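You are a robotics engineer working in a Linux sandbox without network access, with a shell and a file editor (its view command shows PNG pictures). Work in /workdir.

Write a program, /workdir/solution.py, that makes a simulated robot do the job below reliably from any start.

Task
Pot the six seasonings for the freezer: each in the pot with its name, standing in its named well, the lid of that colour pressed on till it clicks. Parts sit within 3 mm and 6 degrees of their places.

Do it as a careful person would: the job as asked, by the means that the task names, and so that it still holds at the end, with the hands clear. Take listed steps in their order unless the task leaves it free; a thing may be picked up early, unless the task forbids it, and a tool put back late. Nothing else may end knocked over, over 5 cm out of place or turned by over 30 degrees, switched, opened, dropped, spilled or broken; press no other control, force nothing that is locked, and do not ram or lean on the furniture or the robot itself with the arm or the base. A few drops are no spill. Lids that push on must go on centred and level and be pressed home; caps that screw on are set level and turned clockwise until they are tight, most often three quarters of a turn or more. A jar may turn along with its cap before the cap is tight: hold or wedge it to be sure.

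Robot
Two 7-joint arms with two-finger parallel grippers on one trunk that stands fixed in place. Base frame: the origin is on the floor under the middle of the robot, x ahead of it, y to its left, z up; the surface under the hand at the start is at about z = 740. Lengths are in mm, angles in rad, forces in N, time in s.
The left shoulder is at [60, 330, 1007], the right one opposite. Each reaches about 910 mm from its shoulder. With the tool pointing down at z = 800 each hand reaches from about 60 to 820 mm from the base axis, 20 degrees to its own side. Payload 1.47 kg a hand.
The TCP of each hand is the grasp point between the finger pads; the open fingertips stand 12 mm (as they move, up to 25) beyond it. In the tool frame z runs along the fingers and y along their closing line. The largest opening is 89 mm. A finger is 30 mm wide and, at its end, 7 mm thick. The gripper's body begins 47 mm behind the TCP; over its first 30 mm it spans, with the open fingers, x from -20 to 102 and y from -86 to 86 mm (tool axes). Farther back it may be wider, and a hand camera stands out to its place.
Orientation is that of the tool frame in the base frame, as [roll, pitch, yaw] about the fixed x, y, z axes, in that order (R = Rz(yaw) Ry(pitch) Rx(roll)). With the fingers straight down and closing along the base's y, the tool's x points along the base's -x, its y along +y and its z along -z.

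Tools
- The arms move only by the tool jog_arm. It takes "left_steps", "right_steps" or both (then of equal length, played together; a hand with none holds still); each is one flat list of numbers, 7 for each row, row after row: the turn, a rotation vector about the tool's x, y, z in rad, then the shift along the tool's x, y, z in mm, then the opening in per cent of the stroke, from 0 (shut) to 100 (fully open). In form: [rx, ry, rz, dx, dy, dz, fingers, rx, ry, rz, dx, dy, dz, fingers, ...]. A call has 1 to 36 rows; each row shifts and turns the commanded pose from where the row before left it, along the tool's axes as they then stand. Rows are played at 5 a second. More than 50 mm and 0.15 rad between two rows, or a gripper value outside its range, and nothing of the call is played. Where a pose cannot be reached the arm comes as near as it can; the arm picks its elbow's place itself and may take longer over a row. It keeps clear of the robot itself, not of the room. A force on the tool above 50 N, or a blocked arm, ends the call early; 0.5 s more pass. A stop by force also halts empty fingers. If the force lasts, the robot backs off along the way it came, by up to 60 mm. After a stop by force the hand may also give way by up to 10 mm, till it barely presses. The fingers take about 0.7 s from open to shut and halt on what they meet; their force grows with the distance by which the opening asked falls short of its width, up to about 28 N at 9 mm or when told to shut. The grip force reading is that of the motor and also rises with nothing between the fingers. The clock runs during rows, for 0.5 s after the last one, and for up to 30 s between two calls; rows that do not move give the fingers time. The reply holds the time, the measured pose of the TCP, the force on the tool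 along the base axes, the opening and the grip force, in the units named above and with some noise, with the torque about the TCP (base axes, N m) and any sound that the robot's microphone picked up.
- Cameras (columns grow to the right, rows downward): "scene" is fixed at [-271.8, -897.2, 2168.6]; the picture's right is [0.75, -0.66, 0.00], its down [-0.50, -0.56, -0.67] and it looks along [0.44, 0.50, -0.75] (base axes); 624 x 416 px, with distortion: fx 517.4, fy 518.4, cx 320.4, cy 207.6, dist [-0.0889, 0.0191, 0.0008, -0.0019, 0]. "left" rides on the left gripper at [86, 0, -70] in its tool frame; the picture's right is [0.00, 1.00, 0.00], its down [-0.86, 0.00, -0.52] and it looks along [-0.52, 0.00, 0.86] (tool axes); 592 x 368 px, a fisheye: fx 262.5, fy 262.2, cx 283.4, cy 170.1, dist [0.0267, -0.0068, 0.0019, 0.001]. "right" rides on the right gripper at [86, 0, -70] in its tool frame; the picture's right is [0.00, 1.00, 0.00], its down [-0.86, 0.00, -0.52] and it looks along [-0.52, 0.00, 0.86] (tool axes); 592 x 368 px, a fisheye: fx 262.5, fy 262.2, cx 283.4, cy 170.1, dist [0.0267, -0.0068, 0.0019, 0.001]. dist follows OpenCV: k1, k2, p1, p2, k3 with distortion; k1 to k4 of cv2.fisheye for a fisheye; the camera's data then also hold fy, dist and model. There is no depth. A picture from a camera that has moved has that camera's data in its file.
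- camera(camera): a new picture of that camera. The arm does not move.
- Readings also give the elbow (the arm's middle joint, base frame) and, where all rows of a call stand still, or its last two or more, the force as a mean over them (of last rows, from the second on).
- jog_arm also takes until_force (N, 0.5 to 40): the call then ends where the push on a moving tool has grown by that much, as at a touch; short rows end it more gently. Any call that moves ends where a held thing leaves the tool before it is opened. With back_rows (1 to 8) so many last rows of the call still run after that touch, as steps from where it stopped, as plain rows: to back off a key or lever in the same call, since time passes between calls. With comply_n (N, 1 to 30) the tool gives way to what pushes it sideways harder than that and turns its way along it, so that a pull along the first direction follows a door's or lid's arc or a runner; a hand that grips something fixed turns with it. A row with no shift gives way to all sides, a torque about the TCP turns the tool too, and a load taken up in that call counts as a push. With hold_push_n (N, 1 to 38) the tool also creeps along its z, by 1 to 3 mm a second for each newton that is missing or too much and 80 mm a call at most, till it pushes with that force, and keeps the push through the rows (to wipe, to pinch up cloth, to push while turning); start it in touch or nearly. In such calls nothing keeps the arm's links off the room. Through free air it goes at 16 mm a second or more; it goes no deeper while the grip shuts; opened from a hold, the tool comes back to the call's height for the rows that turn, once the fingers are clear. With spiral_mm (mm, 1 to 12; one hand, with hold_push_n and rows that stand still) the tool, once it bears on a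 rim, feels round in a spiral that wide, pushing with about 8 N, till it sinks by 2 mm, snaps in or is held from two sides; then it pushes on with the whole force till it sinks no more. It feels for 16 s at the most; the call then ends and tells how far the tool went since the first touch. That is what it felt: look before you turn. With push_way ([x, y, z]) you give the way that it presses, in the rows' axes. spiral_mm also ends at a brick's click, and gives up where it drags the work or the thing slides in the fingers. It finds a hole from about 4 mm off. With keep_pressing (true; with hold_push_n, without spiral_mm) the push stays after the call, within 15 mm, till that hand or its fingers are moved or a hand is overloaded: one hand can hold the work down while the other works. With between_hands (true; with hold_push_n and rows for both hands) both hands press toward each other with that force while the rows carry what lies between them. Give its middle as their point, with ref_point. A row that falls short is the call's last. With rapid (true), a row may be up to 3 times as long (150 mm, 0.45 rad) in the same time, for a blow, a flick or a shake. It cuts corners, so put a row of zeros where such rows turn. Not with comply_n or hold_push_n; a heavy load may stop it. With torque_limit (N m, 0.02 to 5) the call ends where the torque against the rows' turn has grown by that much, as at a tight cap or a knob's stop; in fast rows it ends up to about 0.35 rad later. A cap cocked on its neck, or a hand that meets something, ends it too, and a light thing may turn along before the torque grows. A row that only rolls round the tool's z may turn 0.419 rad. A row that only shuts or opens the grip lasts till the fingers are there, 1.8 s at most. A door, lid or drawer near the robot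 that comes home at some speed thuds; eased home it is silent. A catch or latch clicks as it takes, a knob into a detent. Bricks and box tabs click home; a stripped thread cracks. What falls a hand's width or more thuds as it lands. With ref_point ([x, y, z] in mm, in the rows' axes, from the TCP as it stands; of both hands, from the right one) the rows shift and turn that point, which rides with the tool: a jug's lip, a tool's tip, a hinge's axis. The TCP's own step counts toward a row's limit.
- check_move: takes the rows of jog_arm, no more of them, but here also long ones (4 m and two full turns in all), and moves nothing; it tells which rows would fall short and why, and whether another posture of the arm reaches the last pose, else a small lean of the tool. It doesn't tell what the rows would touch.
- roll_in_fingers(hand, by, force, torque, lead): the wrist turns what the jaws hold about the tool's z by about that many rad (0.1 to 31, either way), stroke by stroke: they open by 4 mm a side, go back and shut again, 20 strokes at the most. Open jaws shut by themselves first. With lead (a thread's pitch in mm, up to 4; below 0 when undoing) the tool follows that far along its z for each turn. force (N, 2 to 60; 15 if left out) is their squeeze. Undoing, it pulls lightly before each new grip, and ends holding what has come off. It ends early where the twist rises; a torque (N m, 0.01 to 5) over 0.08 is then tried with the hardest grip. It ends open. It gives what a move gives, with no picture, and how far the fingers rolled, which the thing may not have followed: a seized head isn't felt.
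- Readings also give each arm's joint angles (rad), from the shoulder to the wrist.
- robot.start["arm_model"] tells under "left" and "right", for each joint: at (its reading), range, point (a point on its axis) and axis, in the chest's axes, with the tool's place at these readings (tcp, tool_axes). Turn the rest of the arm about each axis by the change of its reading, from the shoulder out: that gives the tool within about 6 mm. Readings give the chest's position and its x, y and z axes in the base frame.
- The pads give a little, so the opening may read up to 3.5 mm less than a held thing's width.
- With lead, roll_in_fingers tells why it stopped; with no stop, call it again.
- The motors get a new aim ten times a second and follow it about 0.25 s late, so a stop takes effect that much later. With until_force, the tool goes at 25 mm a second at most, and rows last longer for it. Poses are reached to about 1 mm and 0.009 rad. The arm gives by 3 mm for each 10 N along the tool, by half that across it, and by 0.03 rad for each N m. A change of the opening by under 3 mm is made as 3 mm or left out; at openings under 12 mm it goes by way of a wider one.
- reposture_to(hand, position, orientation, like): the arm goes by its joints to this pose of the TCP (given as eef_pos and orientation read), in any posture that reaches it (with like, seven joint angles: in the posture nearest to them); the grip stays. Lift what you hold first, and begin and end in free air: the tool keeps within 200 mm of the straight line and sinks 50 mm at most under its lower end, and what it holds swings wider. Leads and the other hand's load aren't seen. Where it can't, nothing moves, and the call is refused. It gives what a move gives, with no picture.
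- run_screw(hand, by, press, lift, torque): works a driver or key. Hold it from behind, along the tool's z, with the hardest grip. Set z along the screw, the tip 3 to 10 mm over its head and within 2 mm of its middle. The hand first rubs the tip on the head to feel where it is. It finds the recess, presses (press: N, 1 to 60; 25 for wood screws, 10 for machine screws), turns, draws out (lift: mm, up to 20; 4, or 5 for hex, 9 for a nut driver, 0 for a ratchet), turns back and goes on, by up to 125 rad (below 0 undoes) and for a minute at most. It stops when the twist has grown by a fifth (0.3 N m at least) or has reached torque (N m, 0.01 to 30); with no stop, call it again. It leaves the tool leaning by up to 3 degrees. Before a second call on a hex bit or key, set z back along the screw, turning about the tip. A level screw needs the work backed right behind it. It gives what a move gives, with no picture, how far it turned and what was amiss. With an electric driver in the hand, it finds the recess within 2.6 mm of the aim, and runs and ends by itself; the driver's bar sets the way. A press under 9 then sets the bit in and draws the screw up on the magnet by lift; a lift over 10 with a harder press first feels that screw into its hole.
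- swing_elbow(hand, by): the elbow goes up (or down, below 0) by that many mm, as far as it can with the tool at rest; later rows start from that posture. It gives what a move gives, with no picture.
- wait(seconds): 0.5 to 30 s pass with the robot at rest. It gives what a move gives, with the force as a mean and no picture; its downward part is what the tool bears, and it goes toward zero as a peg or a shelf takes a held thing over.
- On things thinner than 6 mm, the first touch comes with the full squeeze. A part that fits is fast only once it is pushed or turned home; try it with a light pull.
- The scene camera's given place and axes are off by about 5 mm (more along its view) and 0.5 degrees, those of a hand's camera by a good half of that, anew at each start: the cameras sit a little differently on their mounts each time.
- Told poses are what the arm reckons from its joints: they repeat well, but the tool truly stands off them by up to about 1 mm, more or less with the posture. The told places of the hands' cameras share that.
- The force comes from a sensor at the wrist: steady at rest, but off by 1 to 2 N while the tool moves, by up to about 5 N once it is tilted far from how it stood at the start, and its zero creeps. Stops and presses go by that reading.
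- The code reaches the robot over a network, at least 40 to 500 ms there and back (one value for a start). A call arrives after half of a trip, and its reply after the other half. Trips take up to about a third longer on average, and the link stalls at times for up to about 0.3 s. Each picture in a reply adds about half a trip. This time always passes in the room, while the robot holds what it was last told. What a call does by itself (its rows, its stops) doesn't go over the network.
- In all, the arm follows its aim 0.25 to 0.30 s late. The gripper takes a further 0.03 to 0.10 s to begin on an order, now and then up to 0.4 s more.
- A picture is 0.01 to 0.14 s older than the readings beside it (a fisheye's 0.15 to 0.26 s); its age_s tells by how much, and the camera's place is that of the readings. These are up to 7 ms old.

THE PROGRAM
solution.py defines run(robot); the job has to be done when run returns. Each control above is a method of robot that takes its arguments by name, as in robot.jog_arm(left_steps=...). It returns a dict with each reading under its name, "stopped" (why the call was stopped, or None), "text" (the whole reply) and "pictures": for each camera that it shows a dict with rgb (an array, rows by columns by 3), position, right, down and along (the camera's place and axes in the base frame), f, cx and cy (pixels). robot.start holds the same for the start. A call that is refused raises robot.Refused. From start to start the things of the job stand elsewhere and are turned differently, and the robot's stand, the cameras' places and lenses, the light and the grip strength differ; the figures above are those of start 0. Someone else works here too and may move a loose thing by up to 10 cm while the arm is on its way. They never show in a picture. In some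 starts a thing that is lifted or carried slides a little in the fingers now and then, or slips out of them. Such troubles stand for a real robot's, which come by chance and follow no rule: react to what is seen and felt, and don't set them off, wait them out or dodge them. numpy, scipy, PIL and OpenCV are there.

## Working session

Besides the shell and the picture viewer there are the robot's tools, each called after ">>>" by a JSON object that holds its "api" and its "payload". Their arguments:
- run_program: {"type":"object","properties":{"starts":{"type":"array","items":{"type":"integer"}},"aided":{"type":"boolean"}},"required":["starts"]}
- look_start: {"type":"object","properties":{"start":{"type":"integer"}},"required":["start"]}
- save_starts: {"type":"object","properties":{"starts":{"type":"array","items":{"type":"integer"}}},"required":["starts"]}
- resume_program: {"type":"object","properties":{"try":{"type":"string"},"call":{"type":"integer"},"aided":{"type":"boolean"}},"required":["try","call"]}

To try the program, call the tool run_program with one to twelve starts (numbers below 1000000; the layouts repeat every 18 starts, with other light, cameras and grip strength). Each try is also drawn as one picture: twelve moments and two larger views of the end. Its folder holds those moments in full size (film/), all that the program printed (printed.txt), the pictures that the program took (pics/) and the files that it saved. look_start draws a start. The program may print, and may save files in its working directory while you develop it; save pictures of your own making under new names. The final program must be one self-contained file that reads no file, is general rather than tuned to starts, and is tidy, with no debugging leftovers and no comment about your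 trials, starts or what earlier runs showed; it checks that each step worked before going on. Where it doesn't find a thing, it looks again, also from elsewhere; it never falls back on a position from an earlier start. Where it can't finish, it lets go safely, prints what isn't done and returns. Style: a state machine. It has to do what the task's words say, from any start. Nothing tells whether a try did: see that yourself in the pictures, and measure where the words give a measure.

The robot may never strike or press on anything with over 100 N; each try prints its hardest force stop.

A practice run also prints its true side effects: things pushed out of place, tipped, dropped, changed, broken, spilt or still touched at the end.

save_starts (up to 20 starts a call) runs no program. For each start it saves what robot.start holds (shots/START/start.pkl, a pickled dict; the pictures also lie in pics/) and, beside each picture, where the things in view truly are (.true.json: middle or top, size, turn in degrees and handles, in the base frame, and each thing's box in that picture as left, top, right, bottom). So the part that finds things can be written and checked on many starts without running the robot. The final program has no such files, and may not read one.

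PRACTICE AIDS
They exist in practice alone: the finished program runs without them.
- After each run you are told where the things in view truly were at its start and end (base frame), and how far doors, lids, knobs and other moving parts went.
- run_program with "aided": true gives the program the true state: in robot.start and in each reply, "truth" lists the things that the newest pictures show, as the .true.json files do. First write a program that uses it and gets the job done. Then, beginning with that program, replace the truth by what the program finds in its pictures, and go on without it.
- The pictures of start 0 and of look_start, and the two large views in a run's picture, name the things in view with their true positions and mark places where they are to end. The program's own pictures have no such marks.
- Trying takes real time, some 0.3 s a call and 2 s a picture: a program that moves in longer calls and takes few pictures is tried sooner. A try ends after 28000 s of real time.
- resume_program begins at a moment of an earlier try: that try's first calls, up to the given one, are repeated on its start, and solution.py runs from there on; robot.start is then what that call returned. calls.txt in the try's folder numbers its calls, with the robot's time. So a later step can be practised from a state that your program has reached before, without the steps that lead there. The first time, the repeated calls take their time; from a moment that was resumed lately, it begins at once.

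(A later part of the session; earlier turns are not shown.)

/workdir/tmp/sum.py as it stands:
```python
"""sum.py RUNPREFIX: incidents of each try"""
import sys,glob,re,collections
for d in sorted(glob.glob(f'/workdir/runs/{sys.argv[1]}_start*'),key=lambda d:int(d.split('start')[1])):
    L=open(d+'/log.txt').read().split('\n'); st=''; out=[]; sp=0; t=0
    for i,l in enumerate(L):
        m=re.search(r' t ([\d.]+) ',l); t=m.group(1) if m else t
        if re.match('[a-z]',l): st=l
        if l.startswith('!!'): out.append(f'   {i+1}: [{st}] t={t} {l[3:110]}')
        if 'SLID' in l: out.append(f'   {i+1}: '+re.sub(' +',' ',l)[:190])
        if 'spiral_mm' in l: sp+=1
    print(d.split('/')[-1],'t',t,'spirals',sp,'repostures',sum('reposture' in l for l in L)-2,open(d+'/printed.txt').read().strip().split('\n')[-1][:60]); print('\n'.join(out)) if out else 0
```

>>> {"api": "run_program", "payload": {"starts": [129,123,172,119,167,150,154,157,164,136]}}

```text
start 129: the program ran to its end; ended at 1283 s after 627 calls; force stops 0; side effects: none; picture: runs/026_start129/film.png
truly, at the start (base frame, mm): cold rack middle [403.0, 29.0, 768.0], turned -86.0 degrees; chilli pot middle [396.0, 326.0, 777.0], turned 4.0 degrees; garlic head middle [364.0, -241.0, 769.0], turned 97.0 degrees; ginger pot middle [489.0, 330.0, 777.0], turned -16.0 degrees; garlic pot middle [456.0, 450.0, 777.0], turned -99.0 degrees; ginger piece middle [565.0, 111.0, 761.0], turned -35.0 degrees; lime pot middle [316.0, 404.0, 777.0], turned -176.0 degrees; shallot pot middle [617.0, 349.0, 773.0], turned 169.0 degrees; bonnet chilli middle [580.0, 28.0, 766.0], turned -147.0 degrees; shallot middle [563.0, 188.0, 768.0], turned 13.0 degrees; turmeric pot middle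 [261.0, 215.0, 772.0], turned 95.0 degrees; turmeric piece middle [514.0, -254.0, 760.0], turned 127.0 degrees; lime middle [583.0, -193.0, 769.0], turned -10.0 degrees; red lid middle [527.0, -349.0, 766.0], turned 25.0 degrees; yellow lid middle [322.0, -160.0, 766.0], turned 6.0 degrees; green lid middle [397.0, -427.0, 757.0], turned -114.0 degrees
truly, at the end (base frame, mm): cold rack middle [403.0, 29.0, 768.0], turned -86.0 degrees; chilli pot middle [450.0, 121.0, 793.0], turned 0.0 degrees; garlic head middle [457.0, 32.0, 789.0], turned 129.0 degrees; ginger pot middle [461.0, -56.0, 793.0], turned -47.0 degrees; garlic pot middle [455.0, 32.0, 793.0], turned -142.0 degrees; lime pot middle [356.0, 115.0, 793.0], turned 133.0 degrees; shallot pot middle [362.0, 27.0, 793.0], turned 121.0 degrees; bonnet chilli middle [448.0, 121.0, 786.0], turned -129.0 degrees; shallot middle [358.0, 27.0, 788.0], turned -16.0 degrees; turmeric pot middle [261.0, 215.0, 771.0], turned 94.0 degrees; turmeric piece middle [514.0, -254.0, 760.0], turned 127.0 degrees; lime middle [353.0, 117.0, 788.0], turned 35.0 degrees; red lid middle [450.0, 121.0, 826.0], turned 80.0 degrees; yellow lid middle [461.0, -56.0, 826.0], turned 21.0 degrees; green lid middle [356.0, 115.0, 826.0], turned -42.0 degrees; white lid middle [455.0, 32.0, 826.0], turned -88.0 degrees
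turmeric pot: not found
turmeric pot: not found
turmeric pot: not found
turmeric pot: not found
turmeric pot: it is no longer where it was seen
ginger lid: the lid did not click
Not in place: turmeric pot, turmeric, turmeric lid

start 123: the program ran to its end; ended at 572 s after 394 calls; force stops 0; side effects: none; picture: runs/026_start123/film.png
truly, at the start (base frame, mm): cold rack middle [432.0, 80.0, 768.0], turned -90.0 degrees; chilli pot middle [523.0, 274.0, 777.0], turned 164.0 degrees; garlic head middle [487.0, -279.0, 769.0], turned 178.0 degrees; ginger pot middle [427.0, 500.0, 777.0], turned -51.0 degrees; garlic pot middle [628.0, 377.0, 777.0], turned 13.0 degrees; ginger piece middle [598.0, 152.0, 761.0], turned -38.0 degrees; lime pot middle [306.0, 283.0, 773.0], turned -110.0 degrees; shallot pot middle [305.0, 522.0, 772.0], turned 87.0 degrees; bonnet chilli middle [323.0, 391.0, 766.0], turned 167.0 degrees; shallot middle [601.0, 229.0, 768.0], turned 9.0 degrees; turmeric pot middle [432.0, 283.0, 777.0], turned 82.0 degrees; turmeric piece middle [599.0, 34.0, 760.0], turned 35.0 degrees; lime middle [599.0, -152.0, 769.0], turned -14.0 degrees; red lid middle [494.0, -382.0, 754.0], turned 88.0 degrees; yellow lid middle [392.0, -359.0, 763.0], turned 69.0 degrees; green lid middle [463.0, -218.0, 766.0], turned -90.0 degrees
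truly, at the end (base frame, mm): cold rack middle [432.0, 80.0, 768.0], turned -90.0 degrees; chilli pot middle [484.0, 169.0, 793.0], turned 147.0 degrees; ginger pot middle [485.0, -8.0, 793.0], turned -108.0 degrees; garlic pot middle [485.0, 80.0, 793.0], turned -17.0 degrees; ginger piece middle [484.0, -4.0, 781.0], turned -37.0 degrees; lime pot middle [390.0, 168.0, 793.0], turned 175.0 degrees; shallot pot middle [390.0, 80.0, 793.0], turned 12.0 degrees; bonnet chilli middle [487.0, 171.0, 786.0], turned 133.0 degrees; shallot middle [387.0, 79.0, 788.0], turned -12.0 degrees; turmeric pot middle [391.0, -8.0, 793.0], turned 56.0 degrees; turmeric piece middle [389.0, -7.0, 780.0], turned 15.0 degrees; lime middle [387.0, 170.0, 788.0], turned 40.0 degrees; red lid middle [484.0, 169.0, 826.0], turned 148.0 degrees; green lid middle [390.0, 168.0, 826.0], turned -60.0 degrees; white lid middle [485.0, 80.0, 826.0], turned 29.0 degrees; purple lid middle [390.0, 80.0, 826.0], turned 155.0 degrees
All six seasonings are potted, in their wells, with their lids on.

start 172: the program ran to its end; ended at 653 s after 404 calls; force stops 0; side effects: none; picture: runs/026_start172/film.png
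truly, at the start (base frame, mm): cold rack middle [540.0, 91.0, 768.0], turned -91.0 degrees; chilli pot middle [595.0, 349.0, 777.0], turned 118.0 degrees; garlic head middle [678.0, -53.0, 769.0], turned -146.0 degrees; ginger pot middle [737.0, 427.0, 777.0], turned 29.0 degrees; garlic pot middle [493.0, 536.0, 773.0], turned -160.0 degrees; ginger piece middle [706.0, 157.0, 761.0], turned -42.0 degrees; lime pot middle [484.0, 302.0, 777.0], turned -91.0 degrees; shallot pot middle [628.0, 485.0, 777.0], turned -176.0 degrees; bonnet chilli middle [722.0, 285.0, 767.0], turned -152.0 degrees; shallot middle [713.0, 236.0, 768.0], turned 8.0 degrees; turmeric pot middle [438.0, 401.0, 777.0], turned -161.0 degrees; turmeric piece middle [745.0, 35.0, 760.0], turned 98.0 degrees; lime middle [703.0, -145.0, 769.0], turned -15.0 degrees; red lid middle [764.0, -226.0, 763.0], turned -109.0 degrees; yellow lid middle [491.0, -203.0, 766.0], turned 43.0 degrees; green lid middle [671.0, -238.0, 766.0], turned -18.0 degrees
truly, at the end (base frame, mm): cold rack middle [540.0, 91.0, 768.0], turned -91.0 degrees; chilli pot middle [594.0, 178.0, 793.0], turned 104.0 degrees; ginger pot middle [591.0, 2.0, 793.0], turned 1.0 degrees; garlic pot middle [593.0, 90.0, 793.0], turned 145.0 degrees; ginger piece middle [590.0, 9.0, 781.0], turned -30.0 degrees; lime pot middle [500.0, 180.0, 793.0], turned -106.0 degrees; shallot pot middle [499.0, 92.0, 793.0], turned 140.0 degrees; shallot middle [494.0, 90.0, 788.0], turned 0.0 degrees; turmeric pot middle [498.0, 4.0, 793.0], turned 157.0 degrees; turmeric piece middle [503.0, 0.0, 780.0], turned 105.0 degrees; lime middle [496.0, 183.0, 789.0], turned 30.0 degrees; red lid middle [594.0, 178.0, 826.0], turned -69.0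 degrees; yellow lid middle [591.0, 2.0, 826.0], turned 60.0 degrees; green lid middle [500.0, 180.0, 826.0], turned -62.0 degrees; white lid middle [593.0, 90.0, 826.0], turned 45.0 degrees; purple lid middle [499.0, 92.0, 826.0], turned -30.0 degrees
All six seasonings are potted, in their wells, with their lids on.

start 119: the program ran to its end; ended at 672 s after 433 calls; force stops 0; side effects: none; picture: runs/026_start119/film.png
truly, at the start (base frame, mm): cold rack middle [486.0, 78.0, 768.0], turned -88.0 degrees; chilli pot middle [394.0, 476.0, 777.0], turned -102.0 degrees; garlic head middle [518.0, -91.0, 769.0], turned 172.0 degrees; ginger pot middle [491.0, 406.0, 777.0], turned 78.0 degrees; garlic pot middle [495.0, 536.0, 770.0], turned 101.0 degrees; ginger piece middle [649.0, 152.0, 761.0], turned -39.0 degrees; lime pot middle [391.0, 292.0, 777.0], turned -27.0 degrees; shallot pot middle [646.0, 427.0, 777.0], turned 109.0 degrees; bonnet chilli middle [634.0, 37.0, 766.0], turned 137.0 degrees; shallot middle [652.0, 231.0, 768.0], turned 11.0 degrees; turmeric pot middle [402.0, 387.0, 777.0], turned 105.0 degrees; turmeric piece middle [687.0, 27.0, 760.0], turned -86.0 degrees; lime middle [659.0, -150.0, 769.0], turned -12.0 degrees; red lid middle [434.0, -221.0, 766.0], turned -88.0 degrees; yellow lid middle [431.0, -133.0, 766.0], turned -88.0 degrees; green lid middle [519.0, -334.0, 766.0], turned 110.0 degrees
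truly, at the end (base frame, mm): cold rack middle [486.0, 78.0, 768.0], turned -88.0 degrees; chilli pot middle [535.0, 168.0, 793.0], turned -151.0 degrees; ginger pot middle [541.0, -9.0, 793.0], turned 33.0 degrees; garlic pot middle [539.0, 80.0, 793.0], turned 37.0 degrees; ginger piece middle [544.0, -6.0, 781.0], turned -61.0 degrees; lime pot middle [442.0, 165.0, 793.0], turned -45.0 degrees; shallot pot middle [445.0, 77.0, 793.0], turned 61.0 degrees; shallot middle [446.0, 83.0, 788.0], turned -9.0 degrees; turmeric pot middle [447.0, -10.0, 793.0], turned 33.0 degrees; turmeric piece middle [440.0, -3.0, 780.0], turned -95.0 degrees; lime middle [439.0, 162.0, 788.0], turned 22.0 degrees; red lid middle [535.0, 168.0, 826.0], turned -47.0 degrees; yellow lid middle [541.0, -9.0, 826.0], turned -75.0 degrees; green lid middle [442.0, 165.0, 826.0], turned 159.0 degrees; white lid middle [539.0, 80.0, 826.0], turned 107.0 degrees; purple lid middle [445.0, 77.0, 826.0], turned 77.0 degrees
turmeric pot: the fingers met something
lime lid: stopped in row 9 (right hand): the held thing left the tool
All six seasonings are potted, in their wells, with their lids on.

start 167: the program ran to its end; ended at 593 s after 384 calls; force stops 0; side effects: none; picture: runs/026_start167/film.png
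truly, at the start (base frame, mm): cold rack middle [494.0, 128.0, 768.0], turned -89.0 degrees; chilli pot middle [562.0, 344.0, 777.0], turned -175.0 degrees; garlic head middle [406.0, -141.0, 769.0], turned -133.0 degrees; ginger pot middle [540.0, 460.0, 777.0], turned 109.0 degrees; garlic pot middle [641.0, 489.0, 777.0], turned 57.0 degrees; ginger piece middle [659.0, 202.0, 761.0], turned -38.0 degrees; lime pot middle [469.0, 310.0, 777.0], turned -96.0 degrees; shallot pot middle [509.0, 553.0, 777.0], turned 85.0 degrees; bonnet chilli middle [767.0, 277.0, 753.0], turned -101.0 degrees; shallot middle [661.0, 280.0, 768.0], turned 10.0 degrees; turmeric pot middle [363.0, 399.0, 772.0], turned 67.0 degrees; turmeric piece middle [724.0, 202.0, 751.0], turned -55.0 degrees; lime middle [665.0, -102.0, 769.0], turned -13.0 degrees; red lid middle [477.0, -194.0, 766.0], turned 175.0 degrees; yellow lid middle [410.0, -55.0, 766.0], turned 1.0 degrees; green lid middle [582.0, -175.0, 766.0], turned 121.0 degrees
truly, at the end (base frame, mm): cold rack middle [494.0, 128.0, 768.0], turned -89.0 degrees; chilli pot middle [544.0, 218.0, 793.0], turned 166.0 degrees; ginger pot middle [548.0, 41.0, 793.0], turned 62.0 degrees; garlic pot middle [547.0, 129.0, 793.0], turned 41.0 degrees; ginger piece middle [551.0, 37.0, 781.0], turned -39.0 degrees; lime pot middle [451.0, 216.0, 793.0], turned -111.0 degrees; shallot pot middle [453.0, 127.0, 793.0], turned 43.0 degrees; shallot middle [449.0, 125.0, 788.0], turned 1.0 degrees; turmeric pot middle [454.0, 39.0, 793.0], turned -40.0 degrees; turmeric piece middle [449.0, 47.0, 780.0], turned -103.0 degrees; lime middle [451.0, 212.0, 788.0], turned 26.0 degrees; red lid middle [544.0, 218.0, 826.0], turned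 -143.0 degrees; yellow lid middle [548.0, 41.0, 826.0], turned 15.0 degrees; green lid middle [451.0, 216.0, 826.0], turned 150.0 degrees; white lid middle [547.0, 129.0, 826.0], turned 54.0 degrees; purple lid middle [453.0, 127.0, 826.0], turned -123.0 degrees
All six seasonings are potted, in their wells, with their lids on.

start 150: the program ran to its end; ended at 587 s after 404 calls; force stops 0; side effects: none; picture: runs/026_start150/film.png
truly, at the start (base frame, mm): cold rack middle [473.0, 50.0, 768.0], turned -90.0 degrees; chilli pot middle [689.0, 355.0, 777.0], turned -71.0 degrees; garlic head middle [524.0, 223.0, 769.0], turned 7.0 degrees; ginger pot middle [550.0, 303.0, 777.0], turned 64.0 degrees; garlic pot middle [594.0, 495.0, 773.0], turned 126.0 degrees; ginger piece middle [639.0, 121.0, 761.0], turned -39.0 degrees; lime pot middle [349.0, 268.0, 773.0], turned 97.0 degrees; shallot pot middle [468.0, 421.0, 777.0], turned -173.0 degrees; bonnet chilli middle [718.0, 206.0, 754.0], turned 112.0 degrees; shallot middle [643.0, 198.0, 768.0], turned 9.0 degrees; turmeric pot middle [349.0, 366.0, 773.0], turned -37.0 degrees; turmeric piece middle [703.0, -13.0, 752.0], turned -107.0 degrees; lime middle [639.0, -183.0, 769.0], turned -14.0 degrees; red lid middle [354.0, -263.0, 763.0], turned 126.0 degrees; yellow lid middle [675.0, -96.0, 766.0], turned -116.0 degrees; green lid middle [641.0, -317.0, 766.0], turned 20.0 degrees
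truly, at the end (base frame, mm): cold rack middle [473.0, 50.0, 768.0], turned -90.0 degrees; chilli pot middle [526.0, 138.0, 793.0], turned -98.0 degrees; ginger pot middle [525.0, -38.0, 793.0], turned 23.0 degrees; garlic pot middle [525.0, 50.0, 793.0], turned 79.0 degrees; ginger piece middle [526.0, -43.0, 781.0], turned -44.0 degrees; lime pot middle [431.0, 138.0, 793.0], turned 84.0 degrees; shallot pot middle [431.0, 50.0, 793.0], turned 142.0 degrees; shallot middle [426.0, 50.0, 788.0], turned -15.0 degrees; turmeric pot middle [431.0, -38.0, 793.0], turned -154.0 degrees; turmeric piece middle [439.0, -40.0, 780.0], turned -41.0 degrees; lime middle [429.0, 134.0, 788.0], turned 23.0 degrees; red lid middle [526.0, 138.0, 826.0], turned 177.0 degrees; yellow lid middle [525.0, -38.0, 826.0], turned -102.0 degrees; green lid middle [431.0, 138.0, 826.0], turned 65.0 degrees; white lid middle [525.0, 50.0, 826.0], turned -159.0 degrees; purple lid middle [431.0, 50.0, 826.0], turned -78.0 degrees
ginger pot: the fingers did not shut on it
All six seasonings are potted, in their wells, with their lids on.

start 154: the program ran to its end; ended at 651 s after 421 calls; force stops 0; side effects: none; picture: runs/026_start154/film.png
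truly, at the start (base frame, mm): cold rack middle [540.0, 91.0, 768.0], turned -91.0 degrees; chilli pot middle [595.0, 349.0, 777.0], turned 118.0 degrees; garlic head middle [678.0, -53.0, 769.0], turned -146.0 degrees; ginger pot middle [737.0, 427.0, 777.0], turned 29.0 degrees; garlic pot middle [493.0, 536.0, 773.0], turned -159.0 degrees; ginger piece middle [706.0, 157.0, 761.0], turned -42.0 degrees; lime pot middle [483.0, 302.0, 777.0], turned -91.0 degrees; shallot pot middle [627.0, 486.0, 777.0], turned -176.0 degrees; bonnet chilli middle [722.0, 286.0, 767.0], turned -152.0 degrees; shallot middle [713.0, 237.0, 768.0], turned 8.0 degrees; turmeric pot middle [438.0, 401.0, 777.0], turned -161.0 degrees; turmeric piece middle [745.0, 35.0, 760.0], turned 98.0 degrees; lime middle [703.0, -145.0, 769.0], turned -15.0 degrees; red lid middle [764.0, -226.0, 763.0], turned -109.0 degrees; yellow lid middle [491.0, -203.0, 766.0], turned 43.0 degrees; green lid middle [671.0, -238.0, 766.0], turned -18.0 degrees
truly, at the end (base frame, mm): cold rack middle [540.0, 91.0, 768.0], turned -91.0 degrees; chilli pot middle [594.0, 178.0, 793.0], turned 104.0 degrees; ginger pot middle [591.0, 3.0, 793.0], turned 3.0 degrees; garlic pot middle [592.0, 91.0, 793.0], turned 147.0 degrees; ginger piece middle [591.0, 10.0, 781.0], turned -55.0 degrees; lime pot middle [500.0, 180.0, 793.0], turned -107.0 degrees; shallot pot middle [499.0, 92.0, 793.0], turned 140.0 degrees; turmeric pot middle [498.0, 4.0, 793.0], turned 155.0 degrees; turmeric piece middle [491.0, 1.0, 780.0], turned 40.0 degrees; lime middle [504.0, 182.0, 789.0], turned 21.0 degrees; red lid middle [594.0, 178.0, 826.0], turned -66.0 degrees; yellow lid middle [591.0, 3.0, 826.0], turned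 60.0 degrees; green lid middle [500.0, 180.0, 826.0], turned 73.0 degrees; white lid middle [592.0, 91.0, 826.0], turned 45.0 degrees; purple lid middle [499.0, 92.0, 826.0], turned -41.0 degrees; orange lid middle [498.0, 4.0, 826.0], turned -161.0 degrees
shallot lid: stopped in row 9 (right hand): the held thing left the tool
All six seasonings are potted, in their wells, with their lids on.

start 157: the program ran to its end; ended at 667 s after 379 calls; force stops 0; side effects: none; picture: runs/026_start157/film.png
truly, at the start (base frame, mm): cold rack middle [479.0, 21.0, 768.0], turned -90.0 degrees; chilli pot middle [399.0, 310.0, 777.0], turned -115.0 degrees; garlic head middle [718.0, -126.0, 758.0], turned -154.0 degrees; ginger pot middle [509.0, 331.0, 777.0], turned 78.0 degrees; garlic pot middle [661.0, 379.0, 777.0], turned -173.0 degrees; ginger piece middle [644.0, 91.0, 761.0], turned -40.0 degrees; lime pot middle [418.0, 230.0, 777.0], turned -90.0 degrees; shallot pot middle [525.0, 475.0, 771.0], turned -35.0 degrees; bonnet chilli middle [673.0, 230.0, 766.0], turned 104.0 degrees; shallot middle [648.0, 170.0, 768.0], turned 9.0 degrees; turmeric pot middle [372.0, 478.0, 770.0], turned 25.0 degrees; turmeric piece middle [744.0, -3.0, 748.0], turned 176.0 degrees; lime middle [647.0, -211.0, 769.0], turned -14.0 degrees; red lid middle [421.0, -278.0, 766.0], turned -90.0 degrees; yellow lid middle [407.0, -185.0, 766.0], turned -30.0 degrees; green lid middle [570.0, -281.0, 766.0], turned 78.0 degrees
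truly, at the end (base frame, mm): cold rack middle [480.0, 21.0, 768.0], turned -90.0 degrees; chilli pot middle [531.0, 110.0, 793.0], turned -132.0 degrees; garlic head middle [527.0, 20.0, 789.0], turned -148.0 degrees; ginger pot middle [532.0, -67.0, 793.0], turned 47.0 degrees; garlic pot middle [532.0, 21.0, 793.0], turned 160.0 degrees; ginger piece middle [532.0, -58.0, 785.0], turned -35.0 degrees; lime pot middle [437.0, 109.0, 793.0], turned -108.0 degrees; shallot pot middle [438.0, 21.0, 793.0], turned -84.0 degrees; bonnet chilli middle [536.0, 105.0, 786.0], turned 86.0 degrees; shallot middle [434.0, 19.0, 788.0], turned -16.0 degrees; turmeric pot middle [439.0, -67.0, 793.0], turned -52.0 degrees; turmeric piece middle [431.0, -70.0, 780.0], turned 148.0 degrees; lime middle [434.0, 111.0, 788.0], turned 37.0 degrees; red lid middle [531.0, 110.0, 826.0], turned -60.0 degrees; yellow lid middle [532.0, -67.0, 826.0], turned -30.0 degrees; white lid middle [532.0, 21.0, 826.0], turned -74.0 degrees
All six seasonings are potted, in their wells, with their lids on.

start 164: the program ran to its end; ended at 616 s after 417 calls; force stops 0; side effects: none; picture: runs/026_start164/film.png
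truly, at the start (base frame, mm): cold rack middle [468.0, -47.0, 768.0], turned 97.0 degrees; chilli pot middle [491.0, 410.0, 773.0], turned -77.0 degrees; garlic head middle [585.0, -371.0, 769.0], turned -31.0 degrees; ginger pot middle [650.0, 342.0, 777.0], turned -147.0 degrees; garlic pot middle [376.0, 270.0, 773.0], turned -12.0 degrees; ginger piece middle [660.0, 32.0, 761.0], turned -42.0 degrees; lime pot middle [401.0, 155.0, 777.0], turned 162.0 degrees; shallot pot middle [490.0, 289.0, 777.0], turned -129.0 degrees; bonnet chilli middle [591.0, 147.0, 766.0], turned -27.0 degrees; shallot middle [666.0, 111.0, 768.0], turned 8.0 degrees; turmeric pot middle [572.0, 259.0, 777.0], turned -93.0 degrees; turmeric piece middle [720.0, -284.0, 751.0], turned -57.0 degrees; lime middle [655.0, -270.0, 769.0], turned -15.0 degrees; red lid middle [556.0, -455.0, 766.0], turned 7.0 degrees; yellow lid middle [372.0, -247.0, 764.0], turned -95.0 degrees; green lid middle [467.0, -416.0, 766.0], turned 121.0 degrees
truly, at the end (base frame, mm): cold rack middle [468.0, -47.0, 768.0], turned 97.0 degrees; chilli pot middle [428.0, -141.0, 793.0], turned -151.0 degrees; ginger pot middle [405.0, 34.0, 793.0], turned 171.0 degrees; garlic pot middle [417.0, -53.0, 793.0], turned -42.0 degrees; lime pot middle [522.0, -130.0, 793.0], turned 131.0 degrees; shallot pot middle [510.0, -41.0, 793.0], turned -158.0 degrees; bonnet chilli middle [427.0, -140.0, 786.0], turned -58.0 degrees; shallot middle [513.0, -44.0, 788.0], turned -5.0 degrees; turmeric pot middle [499.0, 46.0, 793.0], turned -124.0 degrees; turmeric piece middle [491.0, 48.0, 780.0], turned -51.0 degrees; lime middle [522.0, -133.0, 788.0], turned -8.0 degrees; red lid middle [428.0, -141.0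, 826.0], turned 54.0 degrees; yellow lid middle [405.0, 34.0, 826.0], turned -80.0 degrees; green lid middle [522.0, -130.0, 826.0], turned 152.0 degrees; white lid middle [417.0, -53.0, 826.0], turned -115.0 degrees; purple lid middle [510.0, -41.0, 826.0], turned 161.0 degrees
All six seasonings are potted, in their wells, with their lids on.

start 136: the program ran to its end; ended at 655 s after 404 calls; force stops 0; side effects: none; picture: runs/026_start136/film.png
truly, at the start (base frame, mm): cold rack middle [540.0, 91.0, 768.0], turned -91.0 degrees; chilli pot middle [595.0, 349.0, 777.0], turned 118.0 degrees; garlic head middle [678.0, -53.0, 769.0], turned -146.0 degrees; ginger pot middle [737.0, 427.0, 777.0], turned 29.0 degrees; garlic pot middle [493.0, 536.0, 773.0], turned -160.0 degrees; ginger piece middle [706.0, 157.0, 761.0], turned -42.0 degrees; lime pot middle [484.0, 302.0, 777.0], turned -91.0 degrees; shallot pot middle [628.0, 485.0, 777.0], turned -176.0 degrees; bonnet chilli middle [722.0, 285.0, 767.0], turned -152.0 degrees; shallot middle [713.0, 236.0, 768.0], turned 8.0 degrees; turmeric pot middle [438.0, 401.0, 777.0], turned -161.0 degrees; turmeric piece middle [745.0, 35.0, 760.0], turned 98.0 degrees; lime middle [703.0, -145.0, 769.0], turned -15.0 degrees; red lid middle [764.0, -226.0, 763.0], turned -109.0 degrees; yellow lid middle [491.0, -203.0, 766.0], turned 43.0 degrees; green lid middle [671.0, -238.0, 766.0], turned -18.0 degrees
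truly, at the end (base frame, mm): cold rack middle [540.0, 91.0, 768.0], turned -91.0 degrees; chilli pot middle [594.0, 178.0, 793.0], turned 104.0 degrees; ginger pot middle [591.0, 2.0, 793.0], turned 2.0 degrees; garlic pot middle [593.0, 90.0, 793.0], turned 145.0 degrees; ginger piece middle [599.0, 1.0, 787.0], turned -15.0 degrees; lime pot middle [500.0, 180.0, 793.0], turned -107.0 degrees; shallot pot middle [499.0, 92.0, 793.0], turned 140.0 degrees; turmeric pot middle [497.0, 4.0, 793.0], turned 155.0 degrees; turmeric piece middle [490.0, -1.0, 780.0], turned 62.0 degrees; lime middle [499.0, 175.0, 788.0], turned 21.0 degrees; red lid middle [594.0, 178.0, 826.0], turned -65.0 degrees; yellow lid middle [591.0, 2.0, 826.0], turned 60.0 degrees; green lid middle [500.0, 180.0, 826.0], turned -62.0 degrees; white lid middle [593.0, 90.0, 826.0], turned 46.0 degrees; purple lid middle [499.0, 92.0, 826.0], turned -31.0 degrees; orange lid middle [497.0, 4.0, 826.0], turned -161.0 degrees
All six seasonings are potted, in their wells, with their lids on.
```

```bash
cd /workdir && ls runs | tail -15 && python tmp/sum.py 026 | cut -c1-220 | head -150
```

```text
021_start48
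021_start49
021_start50
021_start53
021_start56
026_start119
026_start123
026_start129
026_start136
026_start150
026_start154
026_start157
026_start164
026_start167
026_start172
026_start119 t 671.9 spirals 0 repostures 0 All six seasonings are potted, in their wells, with their li
   114:  held [ 0.01 -0. 20.59] [ 0. 0. -1.] -> [-2.04 0.31 15.93] [ 0.01 -0. -1. ] ginger pot [541.9 -9.5 875. ] tilt 0 q 0.52 SLID
   224: [grasp turmeric pot] t=226.8 the fingers met something
   554: [carry lime lid] t=523.9 stopped in row 9 (right hand): the held thing left the tool
026_start123 t 571.8 spirals 1 repostures 1 All six seasonings are potted, in their wells, with their li
   623:  held [-0.57 -0. 27.59] [-0. -0. -1.] -> [-0.48 0.25 23.71] [ 0.08 0. -1. ] ginger lid [484.2 -5. 866. ] tilt 5 q 0.68 SLID
026_start129 t 1282.9 spirals 4 repostures 5 Not in place: turmeric pot, turmeric, turmeric lid
   122: [search_all turmeric pot] t=195.1 not found
   183: [search_all turmeric pot] t=307.4 not found
   240: [search_all turmeric pot] t=415.0 not found
   297: [search_all turmeric pot] t=523.7 not found
   523: [approach turmeric pot] t=828.0 it is no longer where it was seen
   729:  held [ 0.03 -0. 27.52] [ 0. -0. -1.] -> [-5.55 -0.19 32.81] [ 0.02 -0. -1. ] ginger lid [453.3 -56.7 857.7] tilt 1 q 0.64 SLID
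   742: [press ginger lid] t=1135.3 the lid did not click
   751:  held [-5.55 -0.19 32.81] [ 0.02 -0. -1. ] -> [-0.83 -0.07 25.44] [-0.04 -0. -1. ] ginger lid [463.1 -53.8 865.1] tilt 3 q 0.69 SLID
026_start136 t 654.8 spirals 0 repostures 4 All six seasonings are potted, in their wells, with their li
026_start150 t 587.2 spirals 0 repostures 0 All six seasonings are potted, in their wells, with their li
   110: [grasp ginger pot] t=119.6 the fingers did not shut on it
026_start154 t 650.8 spirals 0 repostures 2 All six seasonings are potted, in their wells, with their li
   516: [carry shallot lid] t=485.2 stopped in row 9 (right hand): the held thing left the tool
026_start157 t 667.2 spirals 1 repostures 0 All six seasonings are potted, in their wells, with their li
   608:  held [ 0.25 0. 27.17] [ 0. -0. -1.] -> [ 0.98 0.58 26.09] [ 0.09 -0. -1. ] shallot lid [440.4 21.2 865.8] tilt 5 q 0.62 SLID
026_start164 t 616.1 spirals 0 repostures 0 All six seasonings are potted, in their wells, with their li
   83:  held [-0.1 0. 20.29] [-0. -0. -1.] -> [-1.34 0.31 24.15] [-0. 0. -1.] ginger pot [405.8 34.3 866.6] tilt 0 q 0.50 SLID
026_start167 t 592.5 spirals 0 repostures 0 All six seasonings are potted, in their wells, with their li
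026_start172 t 653.0 spirals 0 repostures 3 All six seasonings are potted, in their wells, with their li
   583:  held [-0.72 -0. 29.76] [ 0.14 0. -0.99] -> [ 1.48 0.63 27.86] [ 0.06 0. -1. ] garlic lid [595.3 92. 862.8] tilt 5 q 0.56 SLID
```

```bash
cd /workdir && cat dev/v1.py
```

```text
"""Pot six seasonings: pots into their wells, seasonings into the pots, lids pressed on.

Everything is found in the hand cameras' pictures, by fitting the parts' round outlines to
edges and naming them by colour. Lengths are in mm, angles in rad, in the base frame.
"""
import copy
import itertools
from collections import Counter
from dataclasses import dataclass, replace

import cv2
import numpy as np
from scipy.spatial.transform import Rotation

UP = np.array([0.0, 0.0, 1.0])
NAMES = ('chilli', 'garlic', 'ginger', 'lime', 'shallot', 'turmeric')
KINDS = ('pot', 'food', 'lid')
PARTS = list(itertools.product(KINDS, range(len(NAMES))))

# The work place. Wells are listed in the order of NAMES, in the rack's own axes.
TABLE, BOARD, PLATE, RIM = 740.0, 752.0, 768.0, 818.0
LEVELS = np.array([TABLE, BOARD, PLATE])
SEATS = {'pot': 793.0, 'food': 786.0, 'lid': 820.0}
BOARD_HALF = np.array([165.0, 430.0])
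RACK_MIDDLE, RACK_HALF = np.array([-4.6, 0.0]), np.array([98.0, 135.0])
WELL_GRID = np.array([(x, y, 0.0) for x in (47, -47) for y in (88, 0, -88)])
WELL_RINGS = [(30.0, 16.0), (30.0, 0.0), (27.0, 0.0)]
POTTED_RINGS = [(30.0, 16.0), (30.0, 0.0), (27.25, 44.5), (26.75, 31.5)]
LIDDED_RINGS = [(30.0, 16.0), (30.0, 0.0), (29.0, 52.0)]
CARD_HALF, CARD_HEIGHT, CARD_LEAN = 212.0, 300.0, 0.49

# Colours in the order of NAMES, as CIE lightness, chroma and hue in degrees.
WELL_COLOURS = [(36, 46, 34), (55, 6, 90), (58, 52, 85), (38, 34, 136), (31, 29, -46), (47, 51, 52)]
LABEL_COLOURS = [(41, 53, 40), (61, 11, 80), (58, 55, 84), (48, 44, 128), (35, 23, -20), (56, 57, 58)]
CLEAR_LABEL_COLOURS = [(44, 66, 39), (90, 4, 85), (70, 63, 86), (62, 57, 136), (39, 38, -38), (64, 64, 60)]
LID_COLOURS = [(48, 67, 34), (92, 3, 90), (83, 70, 93), (59, 54, 138), (45, 54, -47), (65, 64, 60)]
FOOD_COLOURS = [(40, 63, 36), (76, 12, 80), (48, 36, 66), (49, 52, 123), (27, 25, 24), (49, 62, 54)]
FOOD_RADII = [(17, 14), (17, 15), (15, 11), (17.5, 17), (16.5, 16.5), (14, 9.5)]
PLATE_TINT = np.array([1.04, 1.0, 0.93])

# A hand camera's place and axes in the tool frame, and how far it may sit off them.
CAMERA_PLACE = np.array([86.0, 0.0, -70.0])
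CAMERA_AXES = np.array([[0, -0.8559, -0.5171], [1, 0, 0], [0, -0.5171, 0.8559]])
MOUNT_SPREAD = np.array([2.5, 2.5, 5.0, 0.004, 0.004, 0.004])
CONTRASTS = np.array([[0.35, 0.35, 0.35], [1.4, 0, -1.4], [0.8, -1.6, 0.8]], np.float32)
EDGE_UNIT = 4096
SPOT_STEP = 6

# The gripper: its axes when it points down, its stroke, and its body and wrist as boxes.
DOWNWARD = np.diag([-1.0, 1.0, -1.0])
STROKE = 88.7
BODY_BOXES = np.array([((-20, -86, -77), (102, 86, -47)), ((-50, -65, -280), (125, 65, -77))], float)

# Handling: heights of the TCP, the gap for a close look, and the tool's pitch against a held thing.
CARRY, HIGH, STAND_OFF = 890.0, 930.0, 75.0
PITCHES = {'pot': (0, 12, 25, 38, 50, 62, 75, 87), 'food': (0, 12, 24, 36), 'lid': (0, 8, 16, 24, 33)}
UPTURNED_PITCHES = (75, 87, 99, 111, 123, 135, 147)
DIRECT_PITCH = {'pot': np.radians(42), 'food': np.pi, 'lid': np.radians(11)}
MOST_LEAN = np.radians(55)
MOST_SETBACKS = 9


# ---------------------------------------------------------------- geometry

def turn(vector):
    return Rotation.from_rotvec(vector).as_matrix()


def unit(vector):
    return vector / np.linalg.norm(vector, axis=-1, keepdims=True)


def length(vector):
    return np.linalg.norm(vector, axis=-1)


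def angle_between(first, second):
    return np.arctan2(length(np.cross(first, second)), (first * second).sum(axis=-1))


def swing(first, second):
    """The shortest turn that takes one unit vector onto another."""
    return turn(unit(np.cross(first, second + [6e-9, 5e-9, 7e-9])) * angle_between(first, second)[..., None])


def circle(count):
    angles = np.arange(count) * 2 * np.pi / count
    return np.stack([np.cos(angles), np.sin(angles), 0 * angles], axis=1)


def tilted(degrees, count):
    """Axes that lean from upright by an angle, all round."""
    return circle(count) * np.sin(np.radians(degrees)) + UP * np.cos(np.radians(degrees))


def across(axes):
    """Two unit vectors square to each axis."""
    first = unit(np.cross(axes, [0.6, 0.48, 0.64]) + 1e-9)
    return first, np.cross(axes, first)


def grid(centre, half_x, half_y, step):
    xs, ys = np.arange(-half_x, half_x + 1, step), np.arange(-half_y, half_y + 1, step)
    return centre + np.stack([*np.meshgrid(xs, ys, indexing='ij'), np.zeros((len(xs), len(ys)))], axis=-1)


def ring_points(rings, centres, axes, count):
    """Points of rings (radius, height) round poses: poses x rings x count x 3."""
    frames = np.stack([*across(axes), axes], axis=1).astype(np.float32)
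    local = np.concatenate([circle(count) * radius + UP * height for radius, height in rings]).astype(np.float32)
    return (local @ frames + centres[:, None].astype(np.float32)).reshape(len(centres), len(rings), count, 3)


@dataclass
class Flat:
    """The place and turn of something that stands level."""
    x: float
    y: float
    yaw: float

    def to_base(self, points):
        return points @ turn(UP * self.yaw).T + [self.x, self.y, 0]

    def to_own(self, points):
        return (points - [self.x, self.y, 0]) @ turn(UP * self.yaw)


@dataclass
class Pose:
    """The tool's place and axes, or arrays of them."""
    pos: np.ndarray
    rot: np.ndarray

    @property
    def way(self):
        return self.rot[..., 2]

    def shifted(self, by):
        return Pose(self.pos + by, self.rot)

    def backed(self, by):
        return self.shifted(-self.way * np.asarray(by)[..., None])

    def at_least(self, height):
        return self.shifted(UP * np.maximum(height - self.pos[..., 2:], 0))

    def to_base(self, points):
        return points @ np.swapaxes(self.rot, -1, -2) + self.pos[..., None, :]

    def one(self, number):
        return Pose(self.pos[number], self.rot[number])


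def stacked(poses):
    return Pose(np.array([pose.pos for pose in poses]), np.array([pose.rot for pose in poses]))


def finger_reach(width):
    """How far the fingertips stand beyond the TCP at an opening."""
    return float(np.interp(width, [18, 35, 56, 72, 89], [25, 24.3, 21.6, 17.8, 12]))


def finger_boxes(width):
    """The fingers and their links as boxes (low corner, high corner) in the tool frame."""
    tip, half = finger_reach(width), width / 2
    boxes = []
    for thick, back, front in ((7, 18, 0), (15, 50, 18), (42, 80, 46)):
        boxes.append(((-15, half, tip - back), (15, half + thick, tip - front)))
        boxes.append(((-15, -half - thick, tip - back), (15, -half, tip - front)))
    return np.array(boxes, float)


def corners(boxes):
    return np.array([list(itertools.product(*box.T)) for box in boxes])


def gripper_corners(*widths):
    return corners(np.concatenate([*map(finger_boxes, widths), BODY_BOXES])).reshape(-1, 3)


def climb(score, start, spread, blurs, crowd=64):
    """Maximise score(trials, blur) by an evolution strategy, from blurred to sharp pictures."""
    random = np.random.default_rng(0)
    mean, shape = np.array(start, float), np.diag(np.square(spread))
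    weights = np.log(crowd // 5 + 0.5) - np.log(np.arange(1, crowd // 5 + 1))
    weights /= weights.sum()
    for blur in blurs:
        steps = random.standard_normal((crowd // 2, len(mean))) @ np.linalg.cholesky(shape).T
        steps = np.concatenate([steps, -steps])
        best = steps[np.argsort(-score(mean + steps, blur))[:len(weights)]]
        mean = mean + weights @ best
        shape = 0.5 * shape + 0.5 * (best.T * weights) @ best
    return mean, float(score(mean[None], blurs[-1])[0])


# ---------------------------------------------------------------- pictures

def sample(image, spots):
    """The image's values at pixels given as column + 1j * row."""
    flat = np.zeros(-(-(spots.size + 1) // 512) * 512, np.complex64)
    flat[:spots.size] = spots.ravel()
    values = cv2.remap(image, flat.view(np.float32).reshape(-1, 512, 2), None, cv2.INTER_LINEAR)
    return values.reshape(-1, *image.shape[2:])[:spots.size].reshape(spots.shape + image.shape[2:])


class View:
    """A hand camera's picture with its pose, its lens and its oriented edges (whole numbers, to save memory)."""

    def __init__(self, picture, mount, width, gains=np.ones(3)):
        self.lens, self.gains = picture, gains
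        told = Rotation.from_matrix(np.array([picture[key] for key in ('right', 'down', 'along')]).T).as_matrix()
        self.tool = Pose(picture['position'] - told @ CAMERA_AXES.T @ CAMERA_PLACE, told @ CAMERA_AXES.T)
        self.pos, self.rot = picture['position'] + told @ mount[:3], told @ turn(mount[3:])
        self.rgb = np.ascontiguousarray(picture['rgb'], np.uint8)
        self.free = self.unhidden(width)
        smooth = cv2.GaussianBlur(self.rgb @ CONTRASTS.T, (0, 0), 0.6)
        slope = (cv2.Scharr(smooth, cv2.CV_32F, 1, 0) + 1j * cv2.Scharr(smooth, cv2.CV_32F, 0, 1)) / 32
        doubled = (slope ** 2).sum(axis=2)
        power = np.abs(doubled) + 1e-6
        strength = power ** 1.5 / (power + 25)
        doubled *= self.free * strength / power / (cv2.GaussianBlur(strength, (0, 0), 2.0) + 5)
        self.edge_maps = {0: (EDGE_UNIT * np.dstack([doubled.real, doubled.imag, self.free])).astype(np.int16)}
        self.busy = cv2.GaussianBlur(np.dstack([np.abs(doubled), self.free]).astype(np.float32), (0, 0), 14)[::4, ::4].copy()

    def unhidden(self, width):
        """1 where the picture shows the room, 0 on the gripper and outside the lens."""
        rows, cols = np.indices(self.rgb.shape[:2])
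        down, right = (rows - self.lens['cy']) / self.lens['fy'], (cols - self.lens['cx']) / self.lens['f']
        free = ((down < 0.56) & (np.hypot(down, right) < 1.08)).astype(np.uint8)
        for box in corners(finger_boxes(width) + [[-1], [1]]):
            self.blank(free, self.tool.to_base(box))
        return cv2.erode(free, np.ones((3, 3), np.uint8), borderValue=0)

    def blank(self, image, points):
        spots = self.project(points.reshape(-1, 3))
        cv2.fillConvexPoly(image, cv2.convexHull(np.stack([spots.real, spots.imag], 1).round().astype(np.int32)), (0, 0, 0))

    def without(self, bodies):
        """This view with the parts left out that some bodies (clouds of points) cover."""
        view, free = copy.copy(self), self.free.copy()
        for body in bodies:
            if (unit(body.reshape(-1, 3) - self.pos) @ self.rot[:, 2]).min() > 0.1:
                self.blank(free, body)
        view.free, view.edge_maps = free, {0: self.edge_maps[0] * free[..., None]}
        return view

    def project(self, points):
        """Pixels, as column + 1j * row, of points in the base frame."""
        x, y, z = self.rot.T.astype(np.float32) @ (points.reshape(-1, 3) - self.pos.astype(np.float32)).astype(np.float32).T
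        radius = np.sqrt(x * x + y * y) + 1e-6
        angle = np.arctan2(radius, z)
        square = angle * angle
        k1, k2, k3, k4 = (float(k) for k in self.lens['dist'][:4])
        scale = angle * (1 + square * (k1 + square * (k2 + square * (k3 + square * k4)))) / radius
        spots = np.empty(len(x), np.complex64)
        spots.real = self.lens['f'] * scale * x + (self.lens['cx'] - 0.5)
        spots.imag = self.lens['fy'] * scale * y + (self.lens['cy'] - 0.5)
        return spots.reshape(points.shape[:-1])

    def shows(self, points, within=430):
        """Which points are in the picture, near enough and not behind the gripper."""
        return (sample(self.free, self.project(points)) > 0.5) & (length(points - self.pos) < within)

    def lab(self, points):
        """The CIE colours at points, without the colour cast of the camera and the light."""
        pixels = np.minimum(sample(self.rgb, self.project(points)).reshape(1, -1, 3) * self.gains / 255, self.gains.min())
        return cv2.cvtColor(pixels.astype(np.float32), cv2.COLOR_RGB2Lab).reshape(points.shape) if points.size else points

    def colours(self, points):
        return self.lab(points[self.shows(points)])

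    def support(self, curves, blur):
        """Mean edge strength along closed curves, and the share of them that is in sight."""
        if blur not in self.edge_maps:
            self.edge_maps[blur] = cv2.GaussianBlur(self.edge_maps[0], (0, 0), blur)
        spots = self.project(curves)
        way = np.square(np.roll(spots, 1, axis=-1) - np.roll(spots, -1, axis=-1))
        found = sample(self.edge_maps[blur], spots) / np.float32(EDGE_UNIT)
        along = -(found[..., 0] * way.real + found[..., 1] * way.imag) / (np.abs(way) + 1e-9)
        return along.mean(axis=(-1, -2)), found[..., 2].mean(axis=(-1, -2))


def purest(pixels):
    """The middle colour of the third of the pixels that haze, glare and print have paled least."""
    away = np.hypot(pixels[:, 1] - 5, pixels[:, 2] - 18)
    return np.median(pixels[away >= np.percentile(away, 65)], axis=0)


def colour_misfit(colour, palette):
    """Squared distance, in usual deviations, of a colour from each of a palette."""
    light, a, b = colour
    lights, chromas, hues = np.array(palette, float).T
    turned = (a + 1j * b) * np.exp(-1j * np.radians(hues))
    lit = chromas * (light + 16) / (lights + 16)
    paler = turned.real - np.clip(turned.real, np.minimum(chromas, lit), np.maximum(chromas, lit))
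    return ((light - lights) / 15) ** 2 + (paler / (5 + 0.06 * chromas)) ** 2 + (turned.imag / (3.5 + 0.03 * chromas)) ** 2


def top_view(views, spots):
    """The mean colour that the pictures show at level spots, and where any of them does."""
    total = seen = 0
    for view in views:
        weight = view.shows(spots, 480)[..., None]
        total, seen = total + view.lab(spots) * weight, seen + weight
    return (total / np.maximum(seen, 1)).astype(np.float32), seen[..., 0] > 0


def turned_image(image, yaw):
    middle = (np.array(image.shape[1::-1]) - 1) / 2
    return cv2.warpAffine(image, cv2.getRotationMatrix2D(tuple(middle), -np.degrees(yaw), 1), image.shape[1::-1])


# ---------------------------------------------------------------- rack, board and card

def well_places(rack):
    return rack.to_base(WELL_GRID + UP * PLATE)


def search_rack(views, centre, half_x, half_y):
    """The rack's pose that shows six rings of the right colours best, or None."""
    step = 3
    spots = grid(np.array([*centre, PLATE]), half_x, half_y, step)
    rings = WELL.score(spots.reshape(-1, 3), UP, views, 1.5, 16, 600).reshape(spots.shape[:2])
    rings = np.sqrt(np.maximum(rings, 0)).astype(np.float32)
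    best, rack = 0.5, None
    for yaw in np.radians(np.arange(-90, 90, 1.5)):
        total = sum(cv2.warpAffine(rings, np.array([[1, 0, -y / step], [0, 1, -x / step]]), rings.shape[::-1])
                    for x, y, _ in WELL_GRID @ turn(UP * yaw).T) / len(WELL_GRID)
        peak = np.unravel_index(total.argmax(), total.shape)
        if total[peak] > best:
            best, rack = total[peak], Flat(*spots[peak][:2], yaw)
    return rack


def right_way_round(rack, views):
    """The rack as found or turned by half a turn, whichever has each well's colour in its place."""
    misfits = np.array([WELL.misfit(views, place, UP) for place in well_places(rack)]).clip(max=25)
    if np.trace(misfits) <= np.trace(misfits[::-1]):
        return rack
    return Flat(rack.x, rack.y, rack.yaw + np.pi)


def fit_rack(rack, views, placed, mount_spread):
    """Fit the rack's pose, and the camera's error of place and turn, to the wells and what is in them."""
    stages = [LIDDED_RINGS if ('lid', index) in placed else POTTED_RINGS if ('pot', index) in placed else WELL_RINGS
              for index in range(len(NAMES))]
    rings = np.concatenate([ring_points(stage, (well + UP * PLATE)[None], UP[None], 20).reshape(-1, 3)
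                            for stage, well in zip(stages, WELL_GRID)])

    def score(trials, blur):
        points = rings @ turn(trials[:, 2:3] * UP).transpose(0, 2, 1) + np.insert(trials[:, :2], 2, 0, axis=1)[:, None]
        total = seen = 0
        for view in views:
            local = ((points - view.pos) @ view.rot - trials[:, None, 3:6]) @ turn(trials[:, 6:])
            strength, sight = view.support((local @ view.rot.T + view.pos).reshape(len(trials), -1, 20, 3), blur)
            total, seen = total + strength, seen + sight
        return total / (seen + 0.1) - 0.001 * np.square(trials[:, 3:] / mount_spread).sum(axis=1)

    start = [rack.x, rack.y, rack.yaw, *np.zeros(6)]
    best, fit = climb(score, start, [5, 5, 0.02, *mount_spread], [3] * 8 + [1.5] * 8 + [0] * 24, 100)
    return Flat(*best[:3]), best[3:], fit


def white_gains(rack, views):
    """The gains for red, green and blue that give the rack's white plate its usual tint."""
    spots = grid(np.array([*RACK_MIDDLE, PLATE]), *(RACK_HALF - 8), 6).reshape(-1, 3)
    spots = rack.to_base(spots[length((spots[:, None] - WELL_GRID)[..., :2]).min(axis=1) > 40])
    pixels = np.concatenate([sample(view.rgb, view.project(spots[view.shows(spots, 330)])) for view in views])
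    pixels = pixels[(pixels.max(axis=1) < 250) & (pixels.min(axis=1) > 110)]
    return PLATE_TINT / np.median(pixels / pixels[:, 1:2], axis=0) if len(pixels) > 30 else np.ones(3)


def find_board(views, rack):
    """The board's pose, from the steps in lightness at its four edges."""
    centre, step = np.array([rack.x + 30, rack.y, BOARD]), 2
    colours, seen = top_view(views, grid(centre, 320, 600, step))
    sure = cv2.erode(seen.astype(np.uint8), np.ones((5, 5), np.uint8))
    slopes = [np.tanh(slope / 2) * sure for slope in np.gradient(colours[..., 0])]
    best = (-np.inf, None)
    for yaw in np.radians(np.arange(-15, 15.1, 0.25)):
        profiles = turned_image(slopes[0], yaw)[:, 110:-110].mean(axis=1), turned_image(slopes[1], yaw)[95:-95].mean(axis=0)
        pairs = [profile[:-int(half)] - profile[int(half):] for profile, half in zip(profiles, 2 * BOARD_HALF / step)]
        offset = [(pair.argmax() - (len(pair) - 1) / 2) * step for pair in pairs]
        if sum(pair.max() for pair in pairs) > best[0]:
            best = sum(pair.max() for pair in pairs), Flat(*Flat(*centre[:2], yaw).to_base(np.array([*offset, 0]))[:2], yaw)
    return best[1]


def find_card(views, board):
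    """The middle and turn of the lower edge of the pale card behind the board, or None."""
    step, best = 3, (0.12, None)
    for yaw in board.yaw + np.radians(np.arange(-14, 14.1, 2)):
        frame = Flat(*board.to_base(np.array([BOARD_HALF[0] + 90, 0, 0]))[:2], yaw)
        spots = frame.to_base(grid(UP * TABLE, 150, 720, step))
        colours, seen = top_view(views, spots)
        paleness = np.tanh((1.5 + 0.27 * colours[..., 0] - np.hypot(colours[..., 1], colours[..., 2])) / 3) * seen
        strips = cv2.blur(paleness.astype(np.float32), (int(2 * CARD_HALF / step), 5))
        edge = (strips[6:] - np.maximum(strips[:-6], -0.5) - 0.5) * (board.to_own(spots[3:-3])[..., 0] > BOARD_HALF[0])
        peak = np.unravel_index(edge.argmax(), edge.shape)
        if edge[peak] > best[0]:
            best = edge[peak], Flat(*spots[3:-3][peak][:2], yaw)
    return best[1]
```

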